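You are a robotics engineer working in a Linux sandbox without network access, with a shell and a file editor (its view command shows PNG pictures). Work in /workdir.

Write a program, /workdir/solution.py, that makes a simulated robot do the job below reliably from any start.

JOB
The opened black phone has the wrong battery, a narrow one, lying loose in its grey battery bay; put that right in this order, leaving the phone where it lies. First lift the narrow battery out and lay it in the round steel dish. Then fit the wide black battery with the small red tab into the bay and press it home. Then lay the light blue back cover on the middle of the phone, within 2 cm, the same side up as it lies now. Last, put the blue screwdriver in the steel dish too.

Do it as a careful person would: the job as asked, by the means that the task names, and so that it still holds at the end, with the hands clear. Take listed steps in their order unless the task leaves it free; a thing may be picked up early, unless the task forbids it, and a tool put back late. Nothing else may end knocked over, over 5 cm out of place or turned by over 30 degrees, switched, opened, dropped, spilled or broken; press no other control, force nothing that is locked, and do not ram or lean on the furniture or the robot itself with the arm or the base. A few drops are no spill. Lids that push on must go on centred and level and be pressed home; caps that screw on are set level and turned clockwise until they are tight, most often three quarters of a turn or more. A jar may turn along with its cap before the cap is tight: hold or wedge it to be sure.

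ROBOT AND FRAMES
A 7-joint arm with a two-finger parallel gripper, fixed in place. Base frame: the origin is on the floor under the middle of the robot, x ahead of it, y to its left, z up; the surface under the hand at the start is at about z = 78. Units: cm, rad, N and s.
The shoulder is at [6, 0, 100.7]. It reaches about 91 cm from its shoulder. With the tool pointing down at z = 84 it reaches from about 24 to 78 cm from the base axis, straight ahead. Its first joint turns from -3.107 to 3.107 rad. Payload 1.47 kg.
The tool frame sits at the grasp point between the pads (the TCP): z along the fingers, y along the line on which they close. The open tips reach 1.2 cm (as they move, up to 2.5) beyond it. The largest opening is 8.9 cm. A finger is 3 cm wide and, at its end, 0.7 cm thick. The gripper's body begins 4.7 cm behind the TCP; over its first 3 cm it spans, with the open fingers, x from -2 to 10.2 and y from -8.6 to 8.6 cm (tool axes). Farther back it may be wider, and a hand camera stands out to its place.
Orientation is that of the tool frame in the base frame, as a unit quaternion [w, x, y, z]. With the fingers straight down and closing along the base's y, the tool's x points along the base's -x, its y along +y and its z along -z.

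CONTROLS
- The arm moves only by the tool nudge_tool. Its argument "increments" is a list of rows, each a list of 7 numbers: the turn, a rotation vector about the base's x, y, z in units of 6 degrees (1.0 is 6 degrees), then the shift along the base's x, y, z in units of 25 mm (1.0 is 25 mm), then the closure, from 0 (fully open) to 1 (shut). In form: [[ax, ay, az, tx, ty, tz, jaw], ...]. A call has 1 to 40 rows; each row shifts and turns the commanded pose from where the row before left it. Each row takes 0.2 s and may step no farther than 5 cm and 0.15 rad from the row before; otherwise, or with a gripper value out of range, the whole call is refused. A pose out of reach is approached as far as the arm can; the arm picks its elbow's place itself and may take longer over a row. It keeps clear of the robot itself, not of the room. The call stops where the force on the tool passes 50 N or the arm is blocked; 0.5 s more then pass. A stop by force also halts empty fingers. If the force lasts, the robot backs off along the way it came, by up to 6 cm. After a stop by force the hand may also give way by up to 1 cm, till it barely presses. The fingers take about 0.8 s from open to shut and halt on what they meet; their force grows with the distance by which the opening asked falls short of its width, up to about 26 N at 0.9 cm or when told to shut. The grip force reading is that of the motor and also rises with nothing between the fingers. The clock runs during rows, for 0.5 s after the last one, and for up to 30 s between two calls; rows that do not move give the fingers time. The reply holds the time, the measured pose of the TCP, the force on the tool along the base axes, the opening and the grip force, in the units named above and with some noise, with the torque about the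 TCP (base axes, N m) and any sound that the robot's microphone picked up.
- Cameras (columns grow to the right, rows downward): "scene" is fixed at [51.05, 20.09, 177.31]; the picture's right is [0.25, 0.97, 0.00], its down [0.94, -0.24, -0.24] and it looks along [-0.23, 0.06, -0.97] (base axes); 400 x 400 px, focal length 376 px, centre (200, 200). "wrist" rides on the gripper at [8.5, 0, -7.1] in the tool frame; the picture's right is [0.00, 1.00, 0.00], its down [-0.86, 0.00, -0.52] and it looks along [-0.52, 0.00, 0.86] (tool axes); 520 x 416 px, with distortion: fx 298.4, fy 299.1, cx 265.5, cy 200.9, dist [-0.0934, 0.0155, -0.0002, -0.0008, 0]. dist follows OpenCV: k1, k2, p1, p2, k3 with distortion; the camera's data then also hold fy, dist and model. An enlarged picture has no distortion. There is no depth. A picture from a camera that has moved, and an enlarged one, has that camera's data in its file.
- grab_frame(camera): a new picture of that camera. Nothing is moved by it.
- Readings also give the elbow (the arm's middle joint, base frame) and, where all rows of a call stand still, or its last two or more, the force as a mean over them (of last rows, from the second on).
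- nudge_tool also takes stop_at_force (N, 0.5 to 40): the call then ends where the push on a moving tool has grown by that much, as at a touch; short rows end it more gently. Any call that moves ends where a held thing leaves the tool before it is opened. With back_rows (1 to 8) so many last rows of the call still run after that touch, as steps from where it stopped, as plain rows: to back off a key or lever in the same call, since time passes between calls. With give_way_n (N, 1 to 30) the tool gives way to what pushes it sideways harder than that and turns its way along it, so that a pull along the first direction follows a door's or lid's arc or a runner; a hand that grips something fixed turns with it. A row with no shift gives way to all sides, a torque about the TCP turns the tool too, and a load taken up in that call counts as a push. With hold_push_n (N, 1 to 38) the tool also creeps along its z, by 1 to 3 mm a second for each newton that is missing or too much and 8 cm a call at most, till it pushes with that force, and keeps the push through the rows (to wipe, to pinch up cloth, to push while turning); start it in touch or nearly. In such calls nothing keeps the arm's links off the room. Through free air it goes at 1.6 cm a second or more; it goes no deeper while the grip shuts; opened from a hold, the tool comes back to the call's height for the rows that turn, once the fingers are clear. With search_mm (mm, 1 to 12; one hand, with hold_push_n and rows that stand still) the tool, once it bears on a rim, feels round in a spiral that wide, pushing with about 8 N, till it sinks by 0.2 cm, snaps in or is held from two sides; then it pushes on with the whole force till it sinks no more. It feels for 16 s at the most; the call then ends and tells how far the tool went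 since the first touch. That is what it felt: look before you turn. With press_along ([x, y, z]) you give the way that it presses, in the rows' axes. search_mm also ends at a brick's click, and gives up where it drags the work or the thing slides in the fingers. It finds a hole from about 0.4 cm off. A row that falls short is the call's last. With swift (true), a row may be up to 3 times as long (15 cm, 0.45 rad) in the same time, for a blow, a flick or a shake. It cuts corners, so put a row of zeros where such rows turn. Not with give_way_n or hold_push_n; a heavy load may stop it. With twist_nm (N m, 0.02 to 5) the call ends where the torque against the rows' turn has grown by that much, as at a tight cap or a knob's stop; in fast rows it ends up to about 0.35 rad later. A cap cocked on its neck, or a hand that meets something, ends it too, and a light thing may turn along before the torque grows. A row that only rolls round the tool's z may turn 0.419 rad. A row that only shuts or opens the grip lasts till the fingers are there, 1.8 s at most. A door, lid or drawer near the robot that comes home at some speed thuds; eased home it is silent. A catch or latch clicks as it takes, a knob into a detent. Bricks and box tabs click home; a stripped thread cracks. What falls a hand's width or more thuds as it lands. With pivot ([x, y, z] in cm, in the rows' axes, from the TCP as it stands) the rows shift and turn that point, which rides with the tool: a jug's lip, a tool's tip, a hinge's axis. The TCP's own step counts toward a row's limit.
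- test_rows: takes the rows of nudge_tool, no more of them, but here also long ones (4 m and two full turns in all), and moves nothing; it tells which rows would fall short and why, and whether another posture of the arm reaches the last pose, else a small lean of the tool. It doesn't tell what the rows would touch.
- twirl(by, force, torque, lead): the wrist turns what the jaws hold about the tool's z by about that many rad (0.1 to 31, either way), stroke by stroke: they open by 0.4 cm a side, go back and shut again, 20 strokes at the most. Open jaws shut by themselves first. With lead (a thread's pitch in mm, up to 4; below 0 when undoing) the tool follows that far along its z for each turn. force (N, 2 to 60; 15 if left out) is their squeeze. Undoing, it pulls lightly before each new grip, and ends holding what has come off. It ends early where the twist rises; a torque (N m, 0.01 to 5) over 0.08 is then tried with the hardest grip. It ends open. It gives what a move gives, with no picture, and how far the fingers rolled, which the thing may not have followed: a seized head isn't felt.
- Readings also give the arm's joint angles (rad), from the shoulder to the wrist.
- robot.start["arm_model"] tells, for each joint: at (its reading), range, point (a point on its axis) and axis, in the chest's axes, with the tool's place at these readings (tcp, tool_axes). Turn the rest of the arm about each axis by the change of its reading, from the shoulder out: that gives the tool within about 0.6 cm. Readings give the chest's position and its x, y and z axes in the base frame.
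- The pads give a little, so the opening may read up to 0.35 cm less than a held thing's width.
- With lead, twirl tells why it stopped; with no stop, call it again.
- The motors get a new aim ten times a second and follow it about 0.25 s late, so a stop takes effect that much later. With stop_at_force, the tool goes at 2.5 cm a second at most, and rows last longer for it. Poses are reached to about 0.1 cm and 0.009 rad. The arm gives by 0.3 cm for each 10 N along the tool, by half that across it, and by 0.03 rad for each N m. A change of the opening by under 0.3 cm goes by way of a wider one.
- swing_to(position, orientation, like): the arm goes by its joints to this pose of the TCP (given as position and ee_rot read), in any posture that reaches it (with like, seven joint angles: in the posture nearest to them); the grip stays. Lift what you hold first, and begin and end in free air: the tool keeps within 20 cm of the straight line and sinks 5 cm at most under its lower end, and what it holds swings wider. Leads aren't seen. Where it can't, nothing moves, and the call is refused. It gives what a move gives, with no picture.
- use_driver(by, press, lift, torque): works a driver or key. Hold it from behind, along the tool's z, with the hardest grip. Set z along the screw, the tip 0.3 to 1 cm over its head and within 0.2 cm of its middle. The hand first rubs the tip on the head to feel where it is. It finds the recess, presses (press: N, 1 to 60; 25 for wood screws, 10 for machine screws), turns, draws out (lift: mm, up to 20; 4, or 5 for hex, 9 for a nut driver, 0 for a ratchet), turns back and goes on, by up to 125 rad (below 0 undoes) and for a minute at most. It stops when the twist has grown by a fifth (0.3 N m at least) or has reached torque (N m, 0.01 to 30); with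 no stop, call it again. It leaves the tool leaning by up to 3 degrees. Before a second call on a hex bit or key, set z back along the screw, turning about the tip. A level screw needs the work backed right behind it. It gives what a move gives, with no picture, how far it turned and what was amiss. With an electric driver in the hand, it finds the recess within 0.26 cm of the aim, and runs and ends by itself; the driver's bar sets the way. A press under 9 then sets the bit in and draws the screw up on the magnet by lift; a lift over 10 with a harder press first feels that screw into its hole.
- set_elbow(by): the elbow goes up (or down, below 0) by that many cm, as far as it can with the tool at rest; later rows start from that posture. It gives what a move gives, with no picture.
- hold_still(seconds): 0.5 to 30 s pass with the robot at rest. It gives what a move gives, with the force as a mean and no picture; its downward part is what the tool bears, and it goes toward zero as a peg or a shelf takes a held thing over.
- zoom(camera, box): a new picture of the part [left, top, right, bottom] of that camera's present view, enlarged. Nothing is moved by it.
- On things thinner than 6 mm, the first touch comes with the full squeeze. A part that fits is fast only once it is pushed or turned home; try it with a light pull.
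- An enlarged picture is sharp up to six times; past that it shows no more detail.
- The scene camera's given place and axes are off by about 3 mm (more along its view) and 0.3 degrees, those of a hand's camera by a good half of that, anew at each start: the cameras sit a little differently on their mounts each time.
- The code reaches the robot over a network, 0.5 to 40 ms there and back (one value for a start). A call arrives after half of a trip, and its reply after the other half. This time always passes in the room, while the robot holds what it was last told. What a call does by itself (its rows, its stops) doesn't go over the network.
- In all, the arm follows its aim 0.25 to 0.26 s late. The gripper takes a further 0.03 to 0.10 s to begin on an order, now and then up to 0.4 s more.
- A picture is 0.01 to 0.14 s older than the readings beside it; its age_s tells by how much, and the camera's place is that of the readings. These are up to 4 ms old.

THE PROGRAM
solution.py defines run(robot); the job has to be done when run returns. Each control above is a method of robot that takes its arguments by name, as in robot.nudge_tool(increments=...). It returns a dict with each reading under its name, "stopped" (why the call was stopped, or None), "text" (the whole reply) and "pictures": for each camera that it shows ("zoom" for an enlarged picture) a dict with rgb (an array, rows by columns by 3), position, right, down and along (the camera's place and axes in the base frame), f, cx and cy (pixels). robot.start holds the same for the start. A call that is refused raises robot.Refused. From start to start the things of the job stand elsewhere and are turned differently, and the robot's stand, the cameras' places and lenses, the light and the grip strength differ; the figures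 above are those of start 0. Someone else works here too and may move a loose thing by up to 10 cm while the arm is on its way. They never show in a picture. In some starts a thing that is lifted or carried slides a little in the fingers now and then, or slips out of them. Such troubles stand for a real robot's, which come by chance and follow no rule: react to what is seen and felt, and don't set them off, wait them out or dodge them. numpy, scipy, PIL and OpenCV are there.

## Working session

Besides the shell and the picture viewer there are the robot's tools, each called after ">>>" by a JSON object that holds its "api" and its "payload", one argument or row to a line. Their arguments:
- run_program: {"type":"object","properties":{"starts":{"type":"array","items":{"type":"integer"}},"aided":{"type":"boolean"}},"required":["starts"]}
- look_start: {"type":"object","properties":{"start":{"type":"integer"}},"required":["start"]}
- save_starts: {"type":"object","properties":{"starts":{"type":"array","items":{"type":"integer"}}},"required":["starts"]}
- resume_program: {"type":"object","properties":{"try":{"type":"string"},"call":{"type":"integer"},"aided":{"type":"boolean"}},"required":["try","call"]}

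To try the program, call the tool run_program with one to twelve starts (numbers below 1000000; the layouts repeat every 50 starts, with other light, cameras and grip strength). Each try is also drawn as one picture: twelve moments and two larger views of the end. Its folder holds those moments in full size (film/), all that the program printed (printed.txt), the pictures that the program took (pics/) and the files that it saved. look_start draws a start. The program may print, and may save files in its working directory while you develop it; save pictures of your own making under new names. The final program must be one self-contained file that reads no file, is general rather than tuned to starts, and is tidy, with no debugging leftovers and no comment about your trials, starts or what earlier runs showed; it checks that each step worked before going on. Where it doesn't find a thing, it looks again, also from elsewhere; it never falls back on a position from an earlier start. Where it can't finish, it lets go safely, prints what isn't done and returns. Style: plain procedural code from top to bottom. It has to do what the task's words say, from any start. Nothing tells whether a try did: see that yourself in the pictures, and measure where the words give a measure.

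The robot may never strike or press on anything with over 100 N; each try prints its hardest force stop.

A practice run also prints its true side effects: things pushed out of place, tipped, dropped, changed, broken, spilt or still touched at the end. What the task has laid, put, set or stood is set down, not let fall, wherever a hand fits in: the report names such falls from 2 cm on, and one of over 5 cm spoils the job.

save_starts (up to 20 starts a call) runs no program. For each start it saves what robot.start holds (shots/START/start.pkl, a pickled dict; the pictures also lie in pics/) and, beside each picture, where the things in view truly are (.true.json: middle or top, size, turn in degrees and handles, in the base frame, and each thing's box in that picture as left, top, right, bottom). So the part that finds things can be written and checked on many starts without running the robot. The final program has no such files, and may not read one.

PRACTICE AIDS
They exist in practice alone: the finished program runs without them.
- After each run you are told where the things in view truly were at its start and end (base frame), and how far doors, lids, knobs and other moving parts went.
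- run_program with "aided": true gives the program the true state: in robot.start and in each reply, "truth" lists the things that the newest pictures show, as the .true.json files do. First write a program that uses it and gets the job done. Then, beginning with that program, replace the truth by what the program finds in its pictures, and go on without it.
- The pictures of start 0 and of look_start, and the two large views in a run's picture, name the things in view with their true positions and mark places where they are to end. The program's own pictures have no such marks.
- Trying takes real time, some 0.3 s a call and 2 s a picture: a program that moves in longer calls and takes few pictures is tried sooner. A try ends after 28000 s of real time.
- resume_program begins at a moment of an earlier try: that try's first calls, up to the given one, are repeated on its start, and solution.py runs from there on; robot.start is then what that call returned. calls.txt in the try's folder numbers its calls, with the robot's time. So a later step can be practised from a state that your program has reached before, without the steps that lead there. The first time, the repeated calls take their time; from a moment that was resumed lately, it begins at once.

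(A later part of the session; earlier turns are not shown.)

>>> {"api": "run_program", "payload": {
  "starts": [4,18,3,6,8,10,11,12,15,17],
  "aided": true
}}

```text
start 4: the program ran to its end; ended at 435 s after 162 calls; force stops 0; side effects: none; picture: runs/025_start4/film.png
truly, at the start (base frame, cm): thin old battery middle [37.4, 51.6, 78.5], turned -45.0 degrees; steel parts dish middle [46.3, 20.3, 80.1], turned 146.0 degrees; opened phone middle [37.5, 51.6, 78.4], turned -45.0 degrees; phone back cover middle [27.6, 57.6, 78.3], turned -45.0 degrees; blue screwdriver middle [54.0, 59.0, 78.5], turned -48.0 degrees; phone battery middle [42.4, 38.2, 78.2], turned -45.0 degrees; board cover middle [41.1, 55.2, 78.6], turned -45.0 degrees
truly, at the end (base frame, cm): thin old battery middle [45.4, 22.3, 78.6], turned -63.0 degrees; steel parts dish middle [46.3, 20.3, 80.1], turned 146.0 degrees; phone back cover middle [37.5, 51.5, 79.1], turned -45.0 degrees; blue screwdriver middle [46.9, 19.1, 78.9], turned -64.0 degrees; charging cable middle [51.6, 59.6, 78.2]; rubber band middle [68.3, 61.9, 80.4], turned -17.0 degrees; label backing strip middle [62.3, 69.9, 78.0]; rubber band middle [67.9, 63.1, 80.2], turned -45.0 degrees; yellow parts tray middle [70.5, 60.2, 79.0], turned -48.0 degrees; short old battery middle [71.8, 60.2, 79.5], turned -43.0 degrees; speaker frame middle [70.9, 63.8, 80.5], turned -17.0 degrees; flex cable middle [68.9, 69.1, 79.1], turned -48.0 degrees; plastic pry tool middle [69.3, 69.1, 78.8], turned -25.0 degrees; old toothbrush middle [70.8, 70.3, 79.1], turned -38.0 degrees; spares case middle [75.7, 58.8, 80.5], turned -62.0 degrees; big old battery middle [74.4, 64.3, 80.1], turned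 -48.0 degrees
truly, parts that move: phone power button slides from 0 (shut) to 1 (open) mm: -0 at the start, -0 to -0 on the way, -0 at the end
[44] Setback: the wide battery left the fingers
[52] slide wide battery [38.83, 46.03] -> [39.88, 40.12] 0.0
[58] Setback: there was no room for the fingers round the wide battery
[72] Setback: the wide battery left the fingers
[87] Setback: the wide battery left the fingers
[162] calls 162 cpu 163

start 18: the program ran to its end; ended at 362 s after 127 calls; force stops 0; side effects: none; picture: runs/025_start18/film.png
truly, at the start (base frame, cm): thin old battery middle [30.4, 44.5, 78.5], turned -45.0 degrees; steel parts dish middle [48.7, 24.7, 80.1], turned 145.0 degrees; opened phone middle [30.4, 44.6, 78.4], turned -45.0 degrees; phone back cover middle [5.9, 54.6, 78.3], turned -45.0 degrees; blue screwdriver middle [54.8, 41.9, 78.5], turned -113.0 degrees; board cover middle [34.0, 48.2, 78.6], turned -45.0 degrees; phone battery middle [35.3, 31.1, 78.2], turned -45.0 degrees; charging cable middle [44.5, 52.5, 78.2]; flex cable middle [21.2, 82.7, 78.6], turned -66.0 degrees; tape scrap middle [24.0, 82.0, 78.8], turned -63.0 degrees; flex cable middle [23.8, 82.2, 78.6], turned -63.0 degrees; fine tweezers middle [22.6, 82.3, 78.2], turned 102.0 degrees
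truly, at the end (base frame, cm): thin old battery middle [47.6, 26.7, 78.6], turned -60.0 degrees; steel parts dish middle [48.7, 24.7, 80.1], turned 145.0 degrees; phone back cover middle [30.3, 44.7, 79.1], turned -45.0 degrees; blue screwdriver middle [49.2, 23.5, 78.9], turned -60.0 degrees; charging cable middle [44.5, 52.5, 78.2]; label backing strip middle [55.3, 62.8, 78.0]; rubber band middle [61.2, 54.8, 80.4], turned -17.0 degrees; rubber band middle [60.8, 56.0, 80.2], turned -45.0 degrees; yellow parts tray middle [63.5, 53.1, 79.0], turned -48.0 degrees; short old battery middle [64.7, 53.1, 79.5], turned -43.0 degrees; speaker frame middle [63.8, 56.7, 80.5], turned -17.0 degrees; flex cable middle [61.9, 62.0, 79.1], turned -48.0 degrees; plastic pry tool middle [62.2, 62.1, 78.8], turned -25.0 degrees; old toothbrush middle [63.7, 63.2, 79.1], turned -38.0 degrees; spares case middle [68.6, 51.7, 80.5], turned -62.0 degrees; tape scrap middle [24.0, 82.0, 78.8], turned -63.0 degrees
truly, parts that move: phone power button slides from 0 (shut) to 1 (open) mm: -0 at the start, -0 to -0 on the way, -0 at the end
[43] Setback: the wide battery left the fingers
[61] Setback: the wide battery left the fingers
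[65] slide wide battery [29.59, 43.57] -> [29.68, 43.93] 0.2
[127] calls 127 cpu 143

start 3: the program ran to its end; ended at 334 s after 115 calls; force stops 0; side effects: none; picture: runs/025_start3/film.png
truly, at the start (base frame, cm): thin old battery middle [53.0, 15.0, 78.5], turned -90.0 degrees; steel parts dish middle [45.1, -25.2, 80.1], turned 56.0 degrees; opened phone middle [53.0, 15.0, 78.4], turned -90.0 degrees; phone back cover middle [48.6, 52.8, 78.3], turned -90.0 degrees; blue screwdriver middle [66.6, -7.7, 78.5], turned -67.0 degrees; phone battery middle [47.0, 2.0, 78.2], turned -90.0 degrees; board cover middle [58.1, 15.0, 78.6], turned -90.0 degrees; charging cable middle [68.6, 10.6, 78.2]
truly, at the end (base frame, cm): thin old battery middle [46.6, -23.4, 78.6], turned -123.0 degrees; steel parts dish middle [45.1, -25.2, 80.1], turned 56.0 degrees; phone back cover middle [53.0, 14.9, 79.1], turned -90.0 degrees; blue screwdriver middle [44.3, -26.1, 78.9], turned -123.0 degrees; charging cable middle [68.6, 10.6, 78.2]; rubber band middle [82.0, 0.4, 80.4], turned -62.0 degrees; label backing strip middle [83.5, 10.3, 78.0]; rubber band middle [82.6, 1.6, 80.2], turned -90.0 degrees; yellow parts tray middle [82.4, -2.3, 79.0], turned -94.0 degrees; short old battery middle [83.3, -3.3, 79.5], turned -88.0 degrees; speaker frame middle [85.2, -0.1, 80.5], turned -62.0 degrees; flex cable middle [87.6, 5.0, 79.1], turned -93.0 degrees; plastic pry tool middle [87.9, 4.8, 78.8], turned -70.0 degrees; old toothbrush middle [89.7, 4.5, 79.1], turned -83.0 degrees; spares case middle [85.1, -7.0, 80.5], turned -107.0 degrees; big old battery middle [88.1, -2.2, 80.1], turned -93.0 degrees
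truly, parts that move: phone power button slides from 0 (shut) to 1 (open) mm: -0 at the start, -0 to -0 on the way, -0 at the end
[51] slide wide battery [51.89, 15.08] -> [52.17, 14.87] 0.5
[115] calls 115 cpu 123

start 6: the program ran to its end; ended at 470 s after 166 calls; force stops 0; side effects: none; picture: runs/025_start6/film.png
truly, at the start (base frame, cm): thin old battery middle [33.9, 55.1, 78.5], turned -45.0 degrees; steel parts dish middle [59.5, 24.6, 80.1], turned 126.0 degrees; opened phone middle [33.9, 55.2, 78.4], turned -45.0 degrees; phone back cover middle [3.9, 71.3, 78.3], turned -45.0 degrees; blue screwdriver middle [56.9, 50.0, 78.5], turned -23.0 degrees; phone battery middle [38.9, 41.7, 78.2], turned -45.0 degrees; board cover middle [37.5, 58.8, 78.6], turned -45.0 degrees; usb plug middle [19.8, 85.7, 110.0], turned 153.0 degrees; earbud middle [22.1, 86.3, 112.1], turned 175.0 degrees; thick usb cable middle [20.4, 85.5, 121.7]
truly, at the end (base frame, cm): thin old battery middle [56.6, 22.2, 78.6], turned -68.0 degrees; steel parts dish middle [57.3, 20.0, 80.1], turned 127.0 degrees; phone back cover middle [34.0, 55.1, 79.1], turned -45.0 degrees; blue screwdriver middle [58.2, 18.8, 78.9], turned -69.0 degrees; charging cable middle [48.0, 63.1, 78.2]; rubber band middle [64.7, 65.4, 80.4], turned -17.0 degrees; label backing strip middle [58.8, 73.4, 78.0]; rubber band middle [64.3, 66.6, 80.2], turned -45.0 degrees; usb plug middle [19.8, 85.7, 110.0], turned 153.0 degrees; earbud middle [22.1, 86.3, 112.1], turned 175.0 degrees; yellow parts tray middle [67.0, 63.8, 79.0], turned -48.0 degrees; short old battery middle [68.3, 63.7, 79.5], turned -43.0 degrees; speaker frame middle [67.4, 67.3, 80.5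], turned -17.0 degrees; plastic pry tool middle [65.7, 72.7, 78.8], turned -25.0 degrees; old toothbrush middle [67.3, 73.8, 79.1], turned -38.0 degrees; neckband pod middle [18.7, 91.6, 105.9], turned -174.0 degrees
truly, parts that move: charger switch turns from -9 (shut) to 9 (open) degrees: -9 at the start, -9 to -9 on the way, -9 at the end; phone power button slides from 0 (shut) to 1 (open) mm: -0 at the start, -0 to -0 on the way, -0 at the end
[20] Setback: the narrow battery left the fingers
[62] Setback: the wide battery left the fingers
[86] slide wide battery [33.49, 54.42] -> [33.27, 54.64] -0.2
[135] Setback: the screwdriver left the fingers
[166] calls 166 cpu 188

start 8: the program ran to its end; ended at 406 s after 138 calls; force stops 0; side effects: none; picture: runs/025_start8/film.png
truly, at the start (base frame, cm): thin old battery middle [26.8, 48.1, 78.5], turned -45.0 degrees; steel parts dish middle [55.9, 15.2, 80.1], turned -5.0 degrees; opened phone middle [26.9, 48.1, 78.4], turned -45.0 degrees; phone back cover middle [4.3, 55.2, 78.3], turned -45.0 degrees; blue screwdriver middle [48.6, 42.5, 78.5], turned -125.0 degrees; board cover middle [30.5, 51.7, 78.6], turned -45.0 degrees; phone battery middle [31.8, 34.7, 78.2], turned -45.0 degrees; charging cable middle [40.9, 56.1, 78.2]
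truly, at the end (base frame, cm): thin old battery middle [55.3, 17.3, 78.6], turned -73.0 degrees; steel parts dish middle [55.9, 15.2, 80.1], turned -5.0 degrees; opened phone middle [26.9, 48.2, 78.4], turned -45.0 degrees; phone back cover middle [26.9, 48.3, 79.1], turned -45.0 degrees; blue screwdriver middle [56.2, 13.9, 78.9], turned -73.0 degrees; charging cable middle [40.9, 56.1, 78.2]; rubber band middle [57.6, 58.3, 80.4], turned -17.0 degrees; label backing strip middle [51.7, 66.4, 78.0]; rubber band middle [57.3, 59.6, 80.2], turned -45.0 degrees; yellow parts tray middle [59.9, 56.7, 79.0], turned -48.0 degrees; short old battery middle [61.2, 56.6, 79.5], turned -43.0 degrees; speaker frame middle [60.3, 60.2, 80.5], turned -17.0 degrees; plastic pry tool middle [58.7, 65.6, 78.8], turned -25.0 degrees; old toothbrush middle [60.2, 66.7, 79.1], turned -38.0 degrees; spares case middle [65.1, 55.2, 80.5], turned -62.0 degrees; tape scrap middle [20.3, 85.4, 78.8], turned -65.0 degrees
truly, parts that move: charger switch turns from -9 (shut) to 9 (open) degrees: -9 at the start, -9 to -9 on the way, -9 at the end; phone power button slides from 0 (shut) to 1 (open) mm: -0 at the start, -0 to -0 on the way, -0 at the end
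[19] Setback: the narrow battery left the fingers
[27] slide narrow battery [38.98, 34.38] -> [41.28, 32.45] 0.0
[33] Setback: there was no room for the fingers round the narrow battery
[72] Setback: the wide battery left the fingers
[76] slide wide battery [26.56, 46.62] -> [26.16, 47.61] 0.8
[138] calls 138 cpu 148

start 10: the program ran to its end; ended at 309 s after 108 calls; force stops 0; side effects: none; picture: runs/025_start10/film.png
truly, at the start (base frame, cm): thin old battery middle [33.9, 41.0, 78.5], turned -45.0 degrees; steel parts dish middle [64.3, 3.7, 80.1], turned -149.0 degrees; opened phone middle [33.9, 41.0, 78.4], turned -45.0 degrees; phone back cover middle [9.4, 47.0, 78.3], turned -45.0 degrees; blue screwdriver middle [47.3, 42.2, 78.6], turned -91.0 degrees; phone battery middle [38.9, 27.6, 78.2], turned -45.0 degrees; phone power button middle [37.4, 39.3, 78.4], slid to -0.0 (shut 0.0, open 0.1); board cover middle [37.5, 44.6, 78.6], turned -45.0 degrees; charging cable middle [48.0, 49.0, 78.2]; rubber band middle [64.7, 51.3, 80.4], turned -17.0 degrees; rubber band middle [64.3, 52.5, 80.2], turned -45.0 degrees; yellow parts tray middle [67.0, 49.6, 79.0], turned -48.0 degrees; short old battery middle [68.3, 49.6, 79.5], turned -43.0 degrees; speaker frame middle [67.4, 53.1, 80.5], turned -17.0 degrees; spares case middle [72.1, 48.2, 80.5], turned -62.0 degrees; tape scrap middle [73.7, 43.0, 78.1], turned -130.0 degrees
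truly, at the end (base frame, cm): thin old battery middle [64.1, 6.0, 78.6], turned -86.0 degrees; steel parts dish middle [64.4, 3.6, 80.1], turned -150.0 degrees; phone back cover middle [33.8, 40.7, 79.1], turned -45.0 degrees; blue screwdriver middle [64.1, 2.3, 78.9], turned -87.0 degrees; charging cable middle [48.0, 49.0, 78.2]; label backing strip middle [58.8, 59.3, 78.0]; rubber band middle [64.7, 51.3, 80.4], turned -17.0 degrees; rubber band middle [64.3, 52.5, 80.2], turned -45.0 degrees; yellow parts tray middle [67.0, 49.6, 79.0], turned -48.0 degrees; short old battery middle [68.3, 49.6, 79.5], turned -43.0 degrees; speaker frame middle [67.4, 53.1, 80.5], turned -17.0 degrees; flex cable middle [65.4, 58.5, 79.1], turned -48.0 degrees; plastic pry tool middle [65.7, 58.5, 78.8], turned -25.0 degrees; old toothbrush middle [67.3, 59.6, 79.1], turned -38.0 degrees; spares case middle [72.1, 48.2, 80.5], turned -62.0 degrees; big old battery middle [70.9, 53.7, 80.1], turned -48.0 degrees
truly, parts that move: phone power button slides from 0 (shut) to 1 (open) mm: -0 at the start, -0 to -0 on the way, -0 at the end; charger switch turns from -9 (shut) to 9 (open) degrees: -9 at the start, -9 to -9 on the way, -9 at the end
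[108] calls 108 cpu 117

start 11: the program ran to its end; ended at 308 s after 108 calls; force stops 0; side effects: none; picture: runs/025_start11/film.png
truly, at the start (base frame, cm): thin old battery middle [33.9, 41.0, 78.5], turned -45.0 degrees; steel parts dish middle [56.8, 18.4, 80.1], turned -47.0 degrees; opened phone middle [33.9, 41.0, 78.4], turned -45.0 degrees; phone back cover middle [23.2, 49.9, 78.3], turned -45.0 degrees; blue screwdriver middle [46.9, 49.9, 78.5], turned 142.0 degrees; phone battery middle [38.9, 27.6, 78.2], turned -45.0 degrees
truly, at the end (base frame, cm): thin old battery middle [56.4, 20.5, 78.6], turned -70.0 degrees; steel parts dish middle [56.8, 18.4, 80.1], turned -47.0 degrees; phone back cover middle [33.8, 41.1, 79.1], turned -45.0 degrees; blue screwdriver middle [57.6, 17.1, 78.9], turned 110.0 degrees; charging cable middle [48.0, 49.0, 78.2]; label backing strip middle [58.8, 59.3, 78.0]; rubber band middle [64.7, 51.3, 80.4], turned -17.0 degrees; rubber band middle [64.3, 52.5, 80.2], turned -45.0 degrees; yellow parts tray middle [67.0, 49.6, 79.0], turned -48.0 degrees; speaker frame middle [67.4, 53.1, 80.5], turned -17.0 degrees; short old battery middle [68.3, 49.6, 79.5], turned -43.0 degrees; flex cable middle [65.4, 58.5, 79.1], turned -48.0 degrees; plastic pry tool middle [65.7, 58.5, 78.8], turned -25.0 degrees; old toothbrush middle [67.3, 59.6, 79.1], turned -38.0 degrees; tape scrap middle [27.5, 78.4, 78.8], turned -63.0 degrees; flex cable middle [27.3, 78.7, 78.6], turned -63.0 degrees
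truly, parts that move: phone power button slides from 0 (shut) to 1 (open) mm: -0 at the start, -0 to -0 on the way, -0 at the end
[107] calls 107 cpu 124

start 12: the program ran to its end; ended at 306 s after 108 calls; force stops 0; side effects: none; picture: runs/025_start12/film.png
truly, at the start (base frame, cm): thin old battery middle [33.9, 41.0, 78.5], turned -45.0 degrees; steel parts dish middle [56.9, 0.9, 80.1], turned 158.0 degrees; opened phone middle [33.9, 41.0, 78.4], turned -45.0 degrees; phone back cover middle [11.1, 58.6, 78.3], turned -45.0 degrees; blue screwdriver middle [53.9, 42.0, 78.5], turned -71.0 degrees; board cover middle [37.5, 44.6, 78.6], turned -45.0 degrees; phone battery middle [38.9, 27.6, 78.2], turned -45.0 degrees; charging cable middle [48.0, 49.0, 78.2]; flex cable middle [24.8, 79.1, 78.6], turned -66.0 degrees; tape scrap middle [27.5, 78.4, 78.8], turned -63.0 degrees; flex cable middle [27.3, 78.7, 78.6], turned -63.0 degrees; fine tweezers middle [26.1, 78.8, 78.2], turned 102.0 degrees; black tweezers middle [25.8, 80.2, 78.5], turned 100.0 degrees; shield can middle [27.4, 80.1, 79.1], turned -63.0 degrees
truly, at the end (base frame, cm): thin old battery middle [56.9, 3.2, 78.6], turned -89.0 degrees; steel parts dish middle [56.9, 0.8, 80.1], turned 157.0 degrees; phone back cover middle [33.9, 41.1, 79.1], turned -45.0 degrees; blue screwdriver middle [56.6, -0.7, 78.9], turned -89.0 degrees; charging cable middle [48.0, 49.0, 78.2]; label backing strip middle [58.8, 59.3, 78.0]; rubber band middle [64.7, 51.3, 80.4], turned -17.0 degrees; yellow parts tray middle [67.0, 49.6, 79.0], turned -48.0 degrees; speaker frame middle [67.4, 53.1, 80.5], turned -17.0 degrees; short old battery middle [68.3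, 49.6, 79.5], turned -43.0 degrees; plastic pry tool middle [65.7, 58.5, 78.8], turned -25.0 degrees; old toothbrush middle [67.3, 59.6, 79.1], turned -38.0 degrees; tape scrap middle [27.5, 78.4, 78.8], turned -63.0 degrees; spares case middle [72.1, 48.2, 80.5], turned -62.0 degrees; shield can middle [30.7, 78.9, 78.4], turned -71.0 degrees; fine tweezers middle [26.1, 78.8, 78.2], turned 102.0 degrees
truly, parts that move: phone power button slides from 0 (shut) to 1 (open) mm: -0 at the start, -0 to -0 on the way, -0 at the end; charger switch turns from -9 (shut) to 9 (open) degrees: -9 at the start, -9 to -9 on the way, -9 at the end
[108] calls 108 cpu 117

start 15: the program ran to its end; ended at 292 s after 107 calls; force stops 0; side effects: none; picture: runs/025_start15/film.png
truly, at the start (base frame, cm): thin old battery middle [33.9, 48.1, 78.5], turned -45.0 degrees; steel parts dish middle [45.0, 19.2, 80.1], turned 53.0 degrees; opened phone middle [33.9, 48.1, 78.4], turned -45.0 degrees; phone back cover middle [9.7, 61.3, 78.3], turned -45.0 degrees; blue screwdriver middle [44.0, 41.2, 78.5], turned -168.0 degrees; phone battery middle [38.9, 34.7, 78.2], turned -45.0 degrees
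truly, at the end (base frame, cm): thin old battery middle [44.0, 21.4, 78.6], turned -64.0 degrees; steel parts dish middle [45.0, 19.3, 80.1], turned 53.0 degrees; phone back cover middle [33.8, 48.1, 79.1], turned -44.0 degrees; blue screwdriver middle [45.8, 18.1, 78.9], turned 117.0 degrees; charging cable middle [48.0, 56.1, 78.2]; label backing strip middle [58.8, 66.4, 78.0]; rubber band middle [64.7, 58.3, 80.4], turned -17.0 degrees; rubber band middle [64.3, 59.6, 80.2], turned -45.0 degrees; yellow parts tray middle [67.0, 56.7, 79.0], turned -48.0 degrees; short old battery middle [68.3, 56.6, 79.5], turned -43.0 degrees; speaker frame middle [67.4, 60.2, 80.5], turned -17.0 degrees; old toothbrush middle [67.3, 66.7, 79.1], turned -38.0 degrees; spares case middle [72.1, 55.2, 80.5], turned -62.0 degrees; big old battery middle [70.9, 60.7, 80.1], turned -48.0 degrees; white backing plate middle [71.4, 61.8, 81.1], turned 3.0 degrees
truly, parts that move: charger switch turns from -9 (shut) to 9 (open) degrees: -9 at the start, -9 to -9 on the way, -9 at the end; phone power button slides from 0 (shut) to 1 (open) mm: -0 at the start, -0 to -0 on the way, -0 at the end
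[107] calls 107 cpu 112

start 17: the program ran to its end; ended at 336 s after 122 calls; force stops 0; side effects: none; picture: runs/025_start17/film.png
truly, at the start (base frame, cm): thin old battery middle [33.9, 48.1, 78.5], turned -45.0 degrees; steel parts dish middle [55.4, 3.4, 80.1], turned 136.0 degrees; opened phone middle [33.9, 48.1, 78.4], turned -45.0 degrees; phone back cover middle [4.6, 62.7, 78.3], turned -45.0 degrees; blue screwdriver middle [68.0, 36.4, 78.5], turned -93.0 degrees; phone battery middle [38.9, 34.7, 78.2], turned -45.0 degrees; board cover middle [37.5, 51.7, 78.6], turned -45.0 degrees; charging cable middle [48.0, 56.1, 78.2]
truly, at the end (base frame, cm): thin old battery middle [55.5, 5.6, 78.6], turned -86.0 degrees; steel parts dish middle [55.4, 3.4, 80.1], turned 136.0 degrees; phone back cover middle [33.9, 48.1, 79.1], turned -45.0 degrees; blue screwdriver middle [55.6, 2.1, 78.9], turned -86.0 degrees; charging cable middle [48.0, 56.1, 78.2]; rubber band middle [64.7, 58.3, 80.4], turned -17.0 degrees; label backing strip middle [58.8, 66.4, 78.0]; rubber band middle [64.3, 59.6, 80.2], turned -45.0 degrees; yellow parts tray middle [67.0, 56.7, 79.0], turned -48.0 degrees; short old battery middle [68.3, 56.6, 79.5], turned -43.0 degrees; speaker frame middle [67.4, 60.2, 80.5], turned -17.0 degrees; plastic pry tool middle [65.7, 65.6, 78.8], turned -25.0 degrees; old toothbrush middle [67.3, 66.7, 79.1], turned -38.0 degrees; spares case middle [72.1, 55.2, 80.5], turned -62.0 degrees; big old battery middle [70.9, 60.7, 80.1], turned -48.0 degrees; white backing plate middle [71.4, 61.8, 81.1], turned 3.0 degrees
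truly, parts that move: phone power button slides from 0 (shut) to 1 (open) mm: -0 at the start, -0 to -0 on the way, -0 at the end
[20] Setback: the narrow battery left the fingers
[122] calls 122 cpu 123
```

```bash
cd /workdir; for r in 025_start4 025_start18 025_start8 025_start17 025_start6; do echo == $r; grep -B4 "left the fingers" runs/$r/log.txt | grep -v "^--" | cut -c1-170; done
```

```text
== 025_start4
>   [42] took wide battery tip 0.03 6.15 28.7 [-0.01, -0.0, 1.89] [45.25, 0.0, 0.0]
43 nudge n3 d[0.0, 0.0, 1.68] jaw0.43 -> [42.38, 38.19, 81.73] w6.15 g28.1 f[-0.1, -0.4, -0.5] q[0.9, 0.4, -0.1, 2.0, 0.1, 0.8, -0.0] 
44 nudge n10 d[-5.57, 12.85, 0.06] jaw0.43 -> [37.79, 48.66, 81.89] w4.99 g0.1 f[-0.2, 0.2, -0.7] q[1.1, 0.5, -0.1, 1.7, 0.1, 0.9, 0.2] stopped in row 8: the held thing l
>   [44] stop stopped in row 8: the held thing left the tool; the commanded pose is  [] [37.79, 48.66, 81.89] 4.99 [-0.2, 0.2, -0.7]
> Setback: the wide battery left the fingers
>   [70] stop stopped in row 23: the force on the tool changed by as much as was ask [] [39.83, 41.01, 79.82] 7.27 [0.0, 0.5, 0.8]
71 nudge n5 d[0.07, -0.07, 0.26] jaw0.43 -> [39.99, 40.92, 80.1] w6.11 g26.6 f[-0.1, -0.5, 0.2] q[1.0, 0.4, -0.1, 2.0, 0.1, 0.7, 0.1] 
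>   [71] took wide battery tip 0.0 6.11 26.6 [-0.04, -0.0, 1.88] [44.25, 0.0, 0.0]
72 nudge n3 d[0.0, 0.0, 1.68] jaw0.43 -> [39.91, 40.85, 81.74] w5.08 g0.1 f[-0.3, -0.1, -0.6] q[1.0, 0.4, -0.1, 2.0, 0.1, 0.8, 0.1] 
> Setback: the wide battery left the fingers
>   [85] stop stopped in row 24: the force on the tool changed by as much as was ask [] [39.97, 40.7, 79.78] 7.27 [-0.7, 0.2, -0.1]
86 nudge n5 d[-0.04, 0.06, 0.27] jaw0.43 -> [39.98, 40.79, 80.1] w6.15 g27.9 f[0.7, 0.2, 0.3] q[1.0, 0.4, -0.1, 2.0, 0.1, 0.7, 0.1] 
>   [86] took wide battery tip 0.01 6.15 27.9 [-0.05, -0.0, 1.88] [43.75, 0.0, 0.0]
87 nudge n3 d[0.0, 0.0, 1.68] jaw0.43 -> [39.94, 40.84, 81.8] w4.96 g0.1 f[0.7, 0.6, 0.3] q[1.0, 0.4, -0.1, 2.0, 0.1, 0.8, 0.1] 
> Setback: the wide battery left the fingers
== 025_start18
>   [41] took wide battery tip 0.03 6.11 22.8 [0.02, -0.0, 1.9] [45.0, 0.0, 0.0]
42 nudge n3 d[0.0, 0.0, 1.68] jaw0.43 -> [35.27, 31.08, 81.84] w6.11 g22.5 f[-0.1, -0.5, -0.4] q[0.8, 0.1, 0.1, 2.4, -0.0, 0.6, 0.0] 
43 nudge n10 d[-5.61, 12.83, -0.04] jaw0.43 -> [31.97, 37.77, 81.71] w4.99 g0.1 f[-4.6, 1.7, 0.7] q[0.8, 0.2, 0.1, 2.3, -0.0, 0.7, 0.2] stopped in row 6: the held thing l
>   [43] stop stopped in row 6: the held thing left the tool; the commanded pose is  [] [31.97, 37.77, 81.71] 4.99 [-4.6, 1.7, 0.7]
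> Setback: the wide battery left the fingers
59 nudge n5 d[-0.08, -0.04, 0.23] jaw0.43 -> [32.87, 35.28, 80.1] w6.12 g23.5 f[-0.4, 0.2, 0.7] q[0.8, 0.2, 0.1, 2.3, -0.0, 0.6, 0.2] 
>   [59] took wide battery tip -0.01 6.12 23.5 [0.05, 0.0, 1.88] [44.5, 0.0, 0.0]
60 nudge n3 d[0.0, 0.0, 1.68] jaw0.43 -> [32.83, 35.23, 81.69] w6.12 g22.9 f[-0.1, -0.6, -0.3] q[0.8, 0.2, 0.1, 2.3, -0.0, 0.7, 0.2] 
61 nudge n7 d[-3.19, 8.66, 0.09] jaw0.43 -> [29.56, 43.88, 81.83] w4.98 g0.1 f[-0.9, -0.2, -0.6] q[0.9, 0.3, 0.2, 2.1, -0.1, 0.7, 0.3] 
> Setback: the wide battery left the fingers
== 025_start8
>   [17] took narrow battery tip 0.0 3.51 21.7 [0.07, 0.0, 2.28] [45.0, 0.0, 0.0]
18 nudge n5 d[0.0, 0.0, 4.59] jaw0.73 -> [26.76, 48.08, 85.41] w3.51 g21.7 f[0.7, 0.0, -0.7] q[1.0, 0.3, 0.2, 2.0, -0.1, 0.8, 0.4] 
19 nudge n24 d[28.61, -30.82, -0.07] jaw0.73 -> [40.53, 33.15, 85.38] w2.45 g0.1 f[2.7, -2.4, -0.5] q[0.7, 0.2, 0.1, 2.2, -0.0, 0.8, 0.2] stopped in row 12: the held thin
>   [19] stop stopped in row 12: the held thing left the tool; the commanded pose is [] [40.53, 33.15, 85.38] 2.45 [2.7, -2.4, -0.5]
> Setback: the narrow battery left the fingers
>   [70] took wide battery tip 0.01 6.13 21.8 [-0.07, 0.0, 1.88] [45.0, 0.0, 0.0]
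71 nudge n3 d[0.0, 0.0, 1.68] jaw0.43 -> [31.81, 34.78, 81.71] w6.13 g21.8 f[-0.8, 0.7, -0.5] q[0.8, 0.1, 0.1, 2.4, -0.0, 0.6, 0.2] 
72 nudge n9 d[-5.55, 12.74, 0.07] jaw0.43 -> [26.33, 47.47, 81.73] w5.03 g0.1 f[0.0, -0.1, -0.2] q[1.0, 0.4, 0.2, 2.0, -0.1, 0.7, 0.5] stopped in row 9: the held thing le
>   [72] stop stopped in row 9: the held thing left the tool; the commanded pose is  [] [26.33, 47.47, 81.73] 5.03 [0.0, -0.1, -0.2]
> Setback: the wide battery left the fingers
== 025_start17
>   [18] took narrow battery tip -0.03 3.54 28.0 [0.01, -0.0, 2.26] [45.0, 0.0, 0.0]
19 nudge n5 d[0.0, 0.0, 4.59] jaw0.73 -> [33.78, 47.93, 85.26] w3.54 g28.1 f[0.9, -0.1, 0.1] q[0.9, 0.4, 0.1, 1.8, -0.1, 0.9, 0.3] 
20 nudge n26 d[21.56, -42.54, 0.06] jaw0.73 -> [45.89, 23.99, 85.15] w2.42 g0.1 f[1.0, -0.9, -0.7] q[0.6, 0.1, -0.1, 2.2, 0.0, 0.8, 0.2] stopped in row 15: the held thing
>   [20] stop stopped in row 15: the held thing left the tool; the commanded pose is [] [45.89, 23.99, 85.15] 2.42 [1.0, -0.9, -0.7]
> Setback: the narrow battery left the fingers
== 025_start6
>   [18] took narrow battery tip -0.02 3.51 27.2 [0.03, -0.0, 2.26] [45.0, 0.0, 0.0]
19 nudge n5 d[0.0, 0.0, 4.59] jaw0.73 -> [33.91, 55.2, 85.21] w3.51 g27.6 f[-0.5, 0.5, -0.8] q[1.1, 0.6, -0.1, 1.5, 0.0, 1.0, 0.3] 
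20 nudge n21 d[24.7, -28.63, 0.11] jaw0.73 -> [55.33, 30.48, 85.4] w2.43 g0.0 f[0.2, -1.2, 0.3] q[0.7, 0.5, -0.2, 1.7, 0.1, 0.9, 0.0] stopped in row 16: the held thing le
>   [20] stop stopped in row 16: the held thing left the tool; the commanded pose is [] [55.33, 30.48, 85.4] 2.43 [0.2, -1.2, 0.3]
> Setback: the narrow battery left the fingers
>   [60] stop stopped in row 25: the force on the tool changed by as much as was ask [] [38.95, 41.74, 79.79] 7.28 [-0.2, -0.6, 1.4]
61 nudge n5 d[-0.01, -0.01, 0.28] jaw0.43 -> [38.96, 41.73, 80.1] w6.12 g27.7 f[-0.1, 0.1, -0.1] q[0.9, 0.4, -0.0, 2.0, 0.0, 0.7, 0.1] 
>   [61] took wide battery tip 0.01 6.12 27.7 [-0.02, -0.0, 1.88] [45.25, 0.0, 0.0]
62 nudge n3 d[0.0, 0.0, 1.68] jaw0.43 -> [38.91, 41.66, 81.79] w4.97 g0.1 f[0.5, 0.7, 0.0] q[0.9, 0.4, -0.0, 2.0, 0.0, 0.8, 0.1] 
> Setback: the wide battery left the fingers
>   [133] stop stopped in row 32: the force on the tool changed by as much as was ask [] [57.9, 52.67, 80.68] 2.1 [-0.4, 0.8, 1.0]
134 nudge n5 d[0.13, -0.17, -0.02] jaw1.00 -> [58.07, 52.5, 80.67] w0.99 g27.5 f[0.2, 0.2, -0.4] q[0.7, 1.2, 0.1, 0.7, -0.1, 1.2, -0.4] 
>   [134] took screwdriver tip 0.0 0.99 27.5 [-2.8, -0.0, 1.86] [67.5, 6.02, 0.0]
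135 nudge n5 d[0.0, 0.0, 4.84] jaw1.00 -> [58.01, 52.47, 85.58] w0.0 g22.7 f[0.6, -0.1, -0.4] q[0.7, 1.1, 0.1, 0.6, -0.1, 1.3, -0.4] 
> Setback: the screwdriver left the fingers
```

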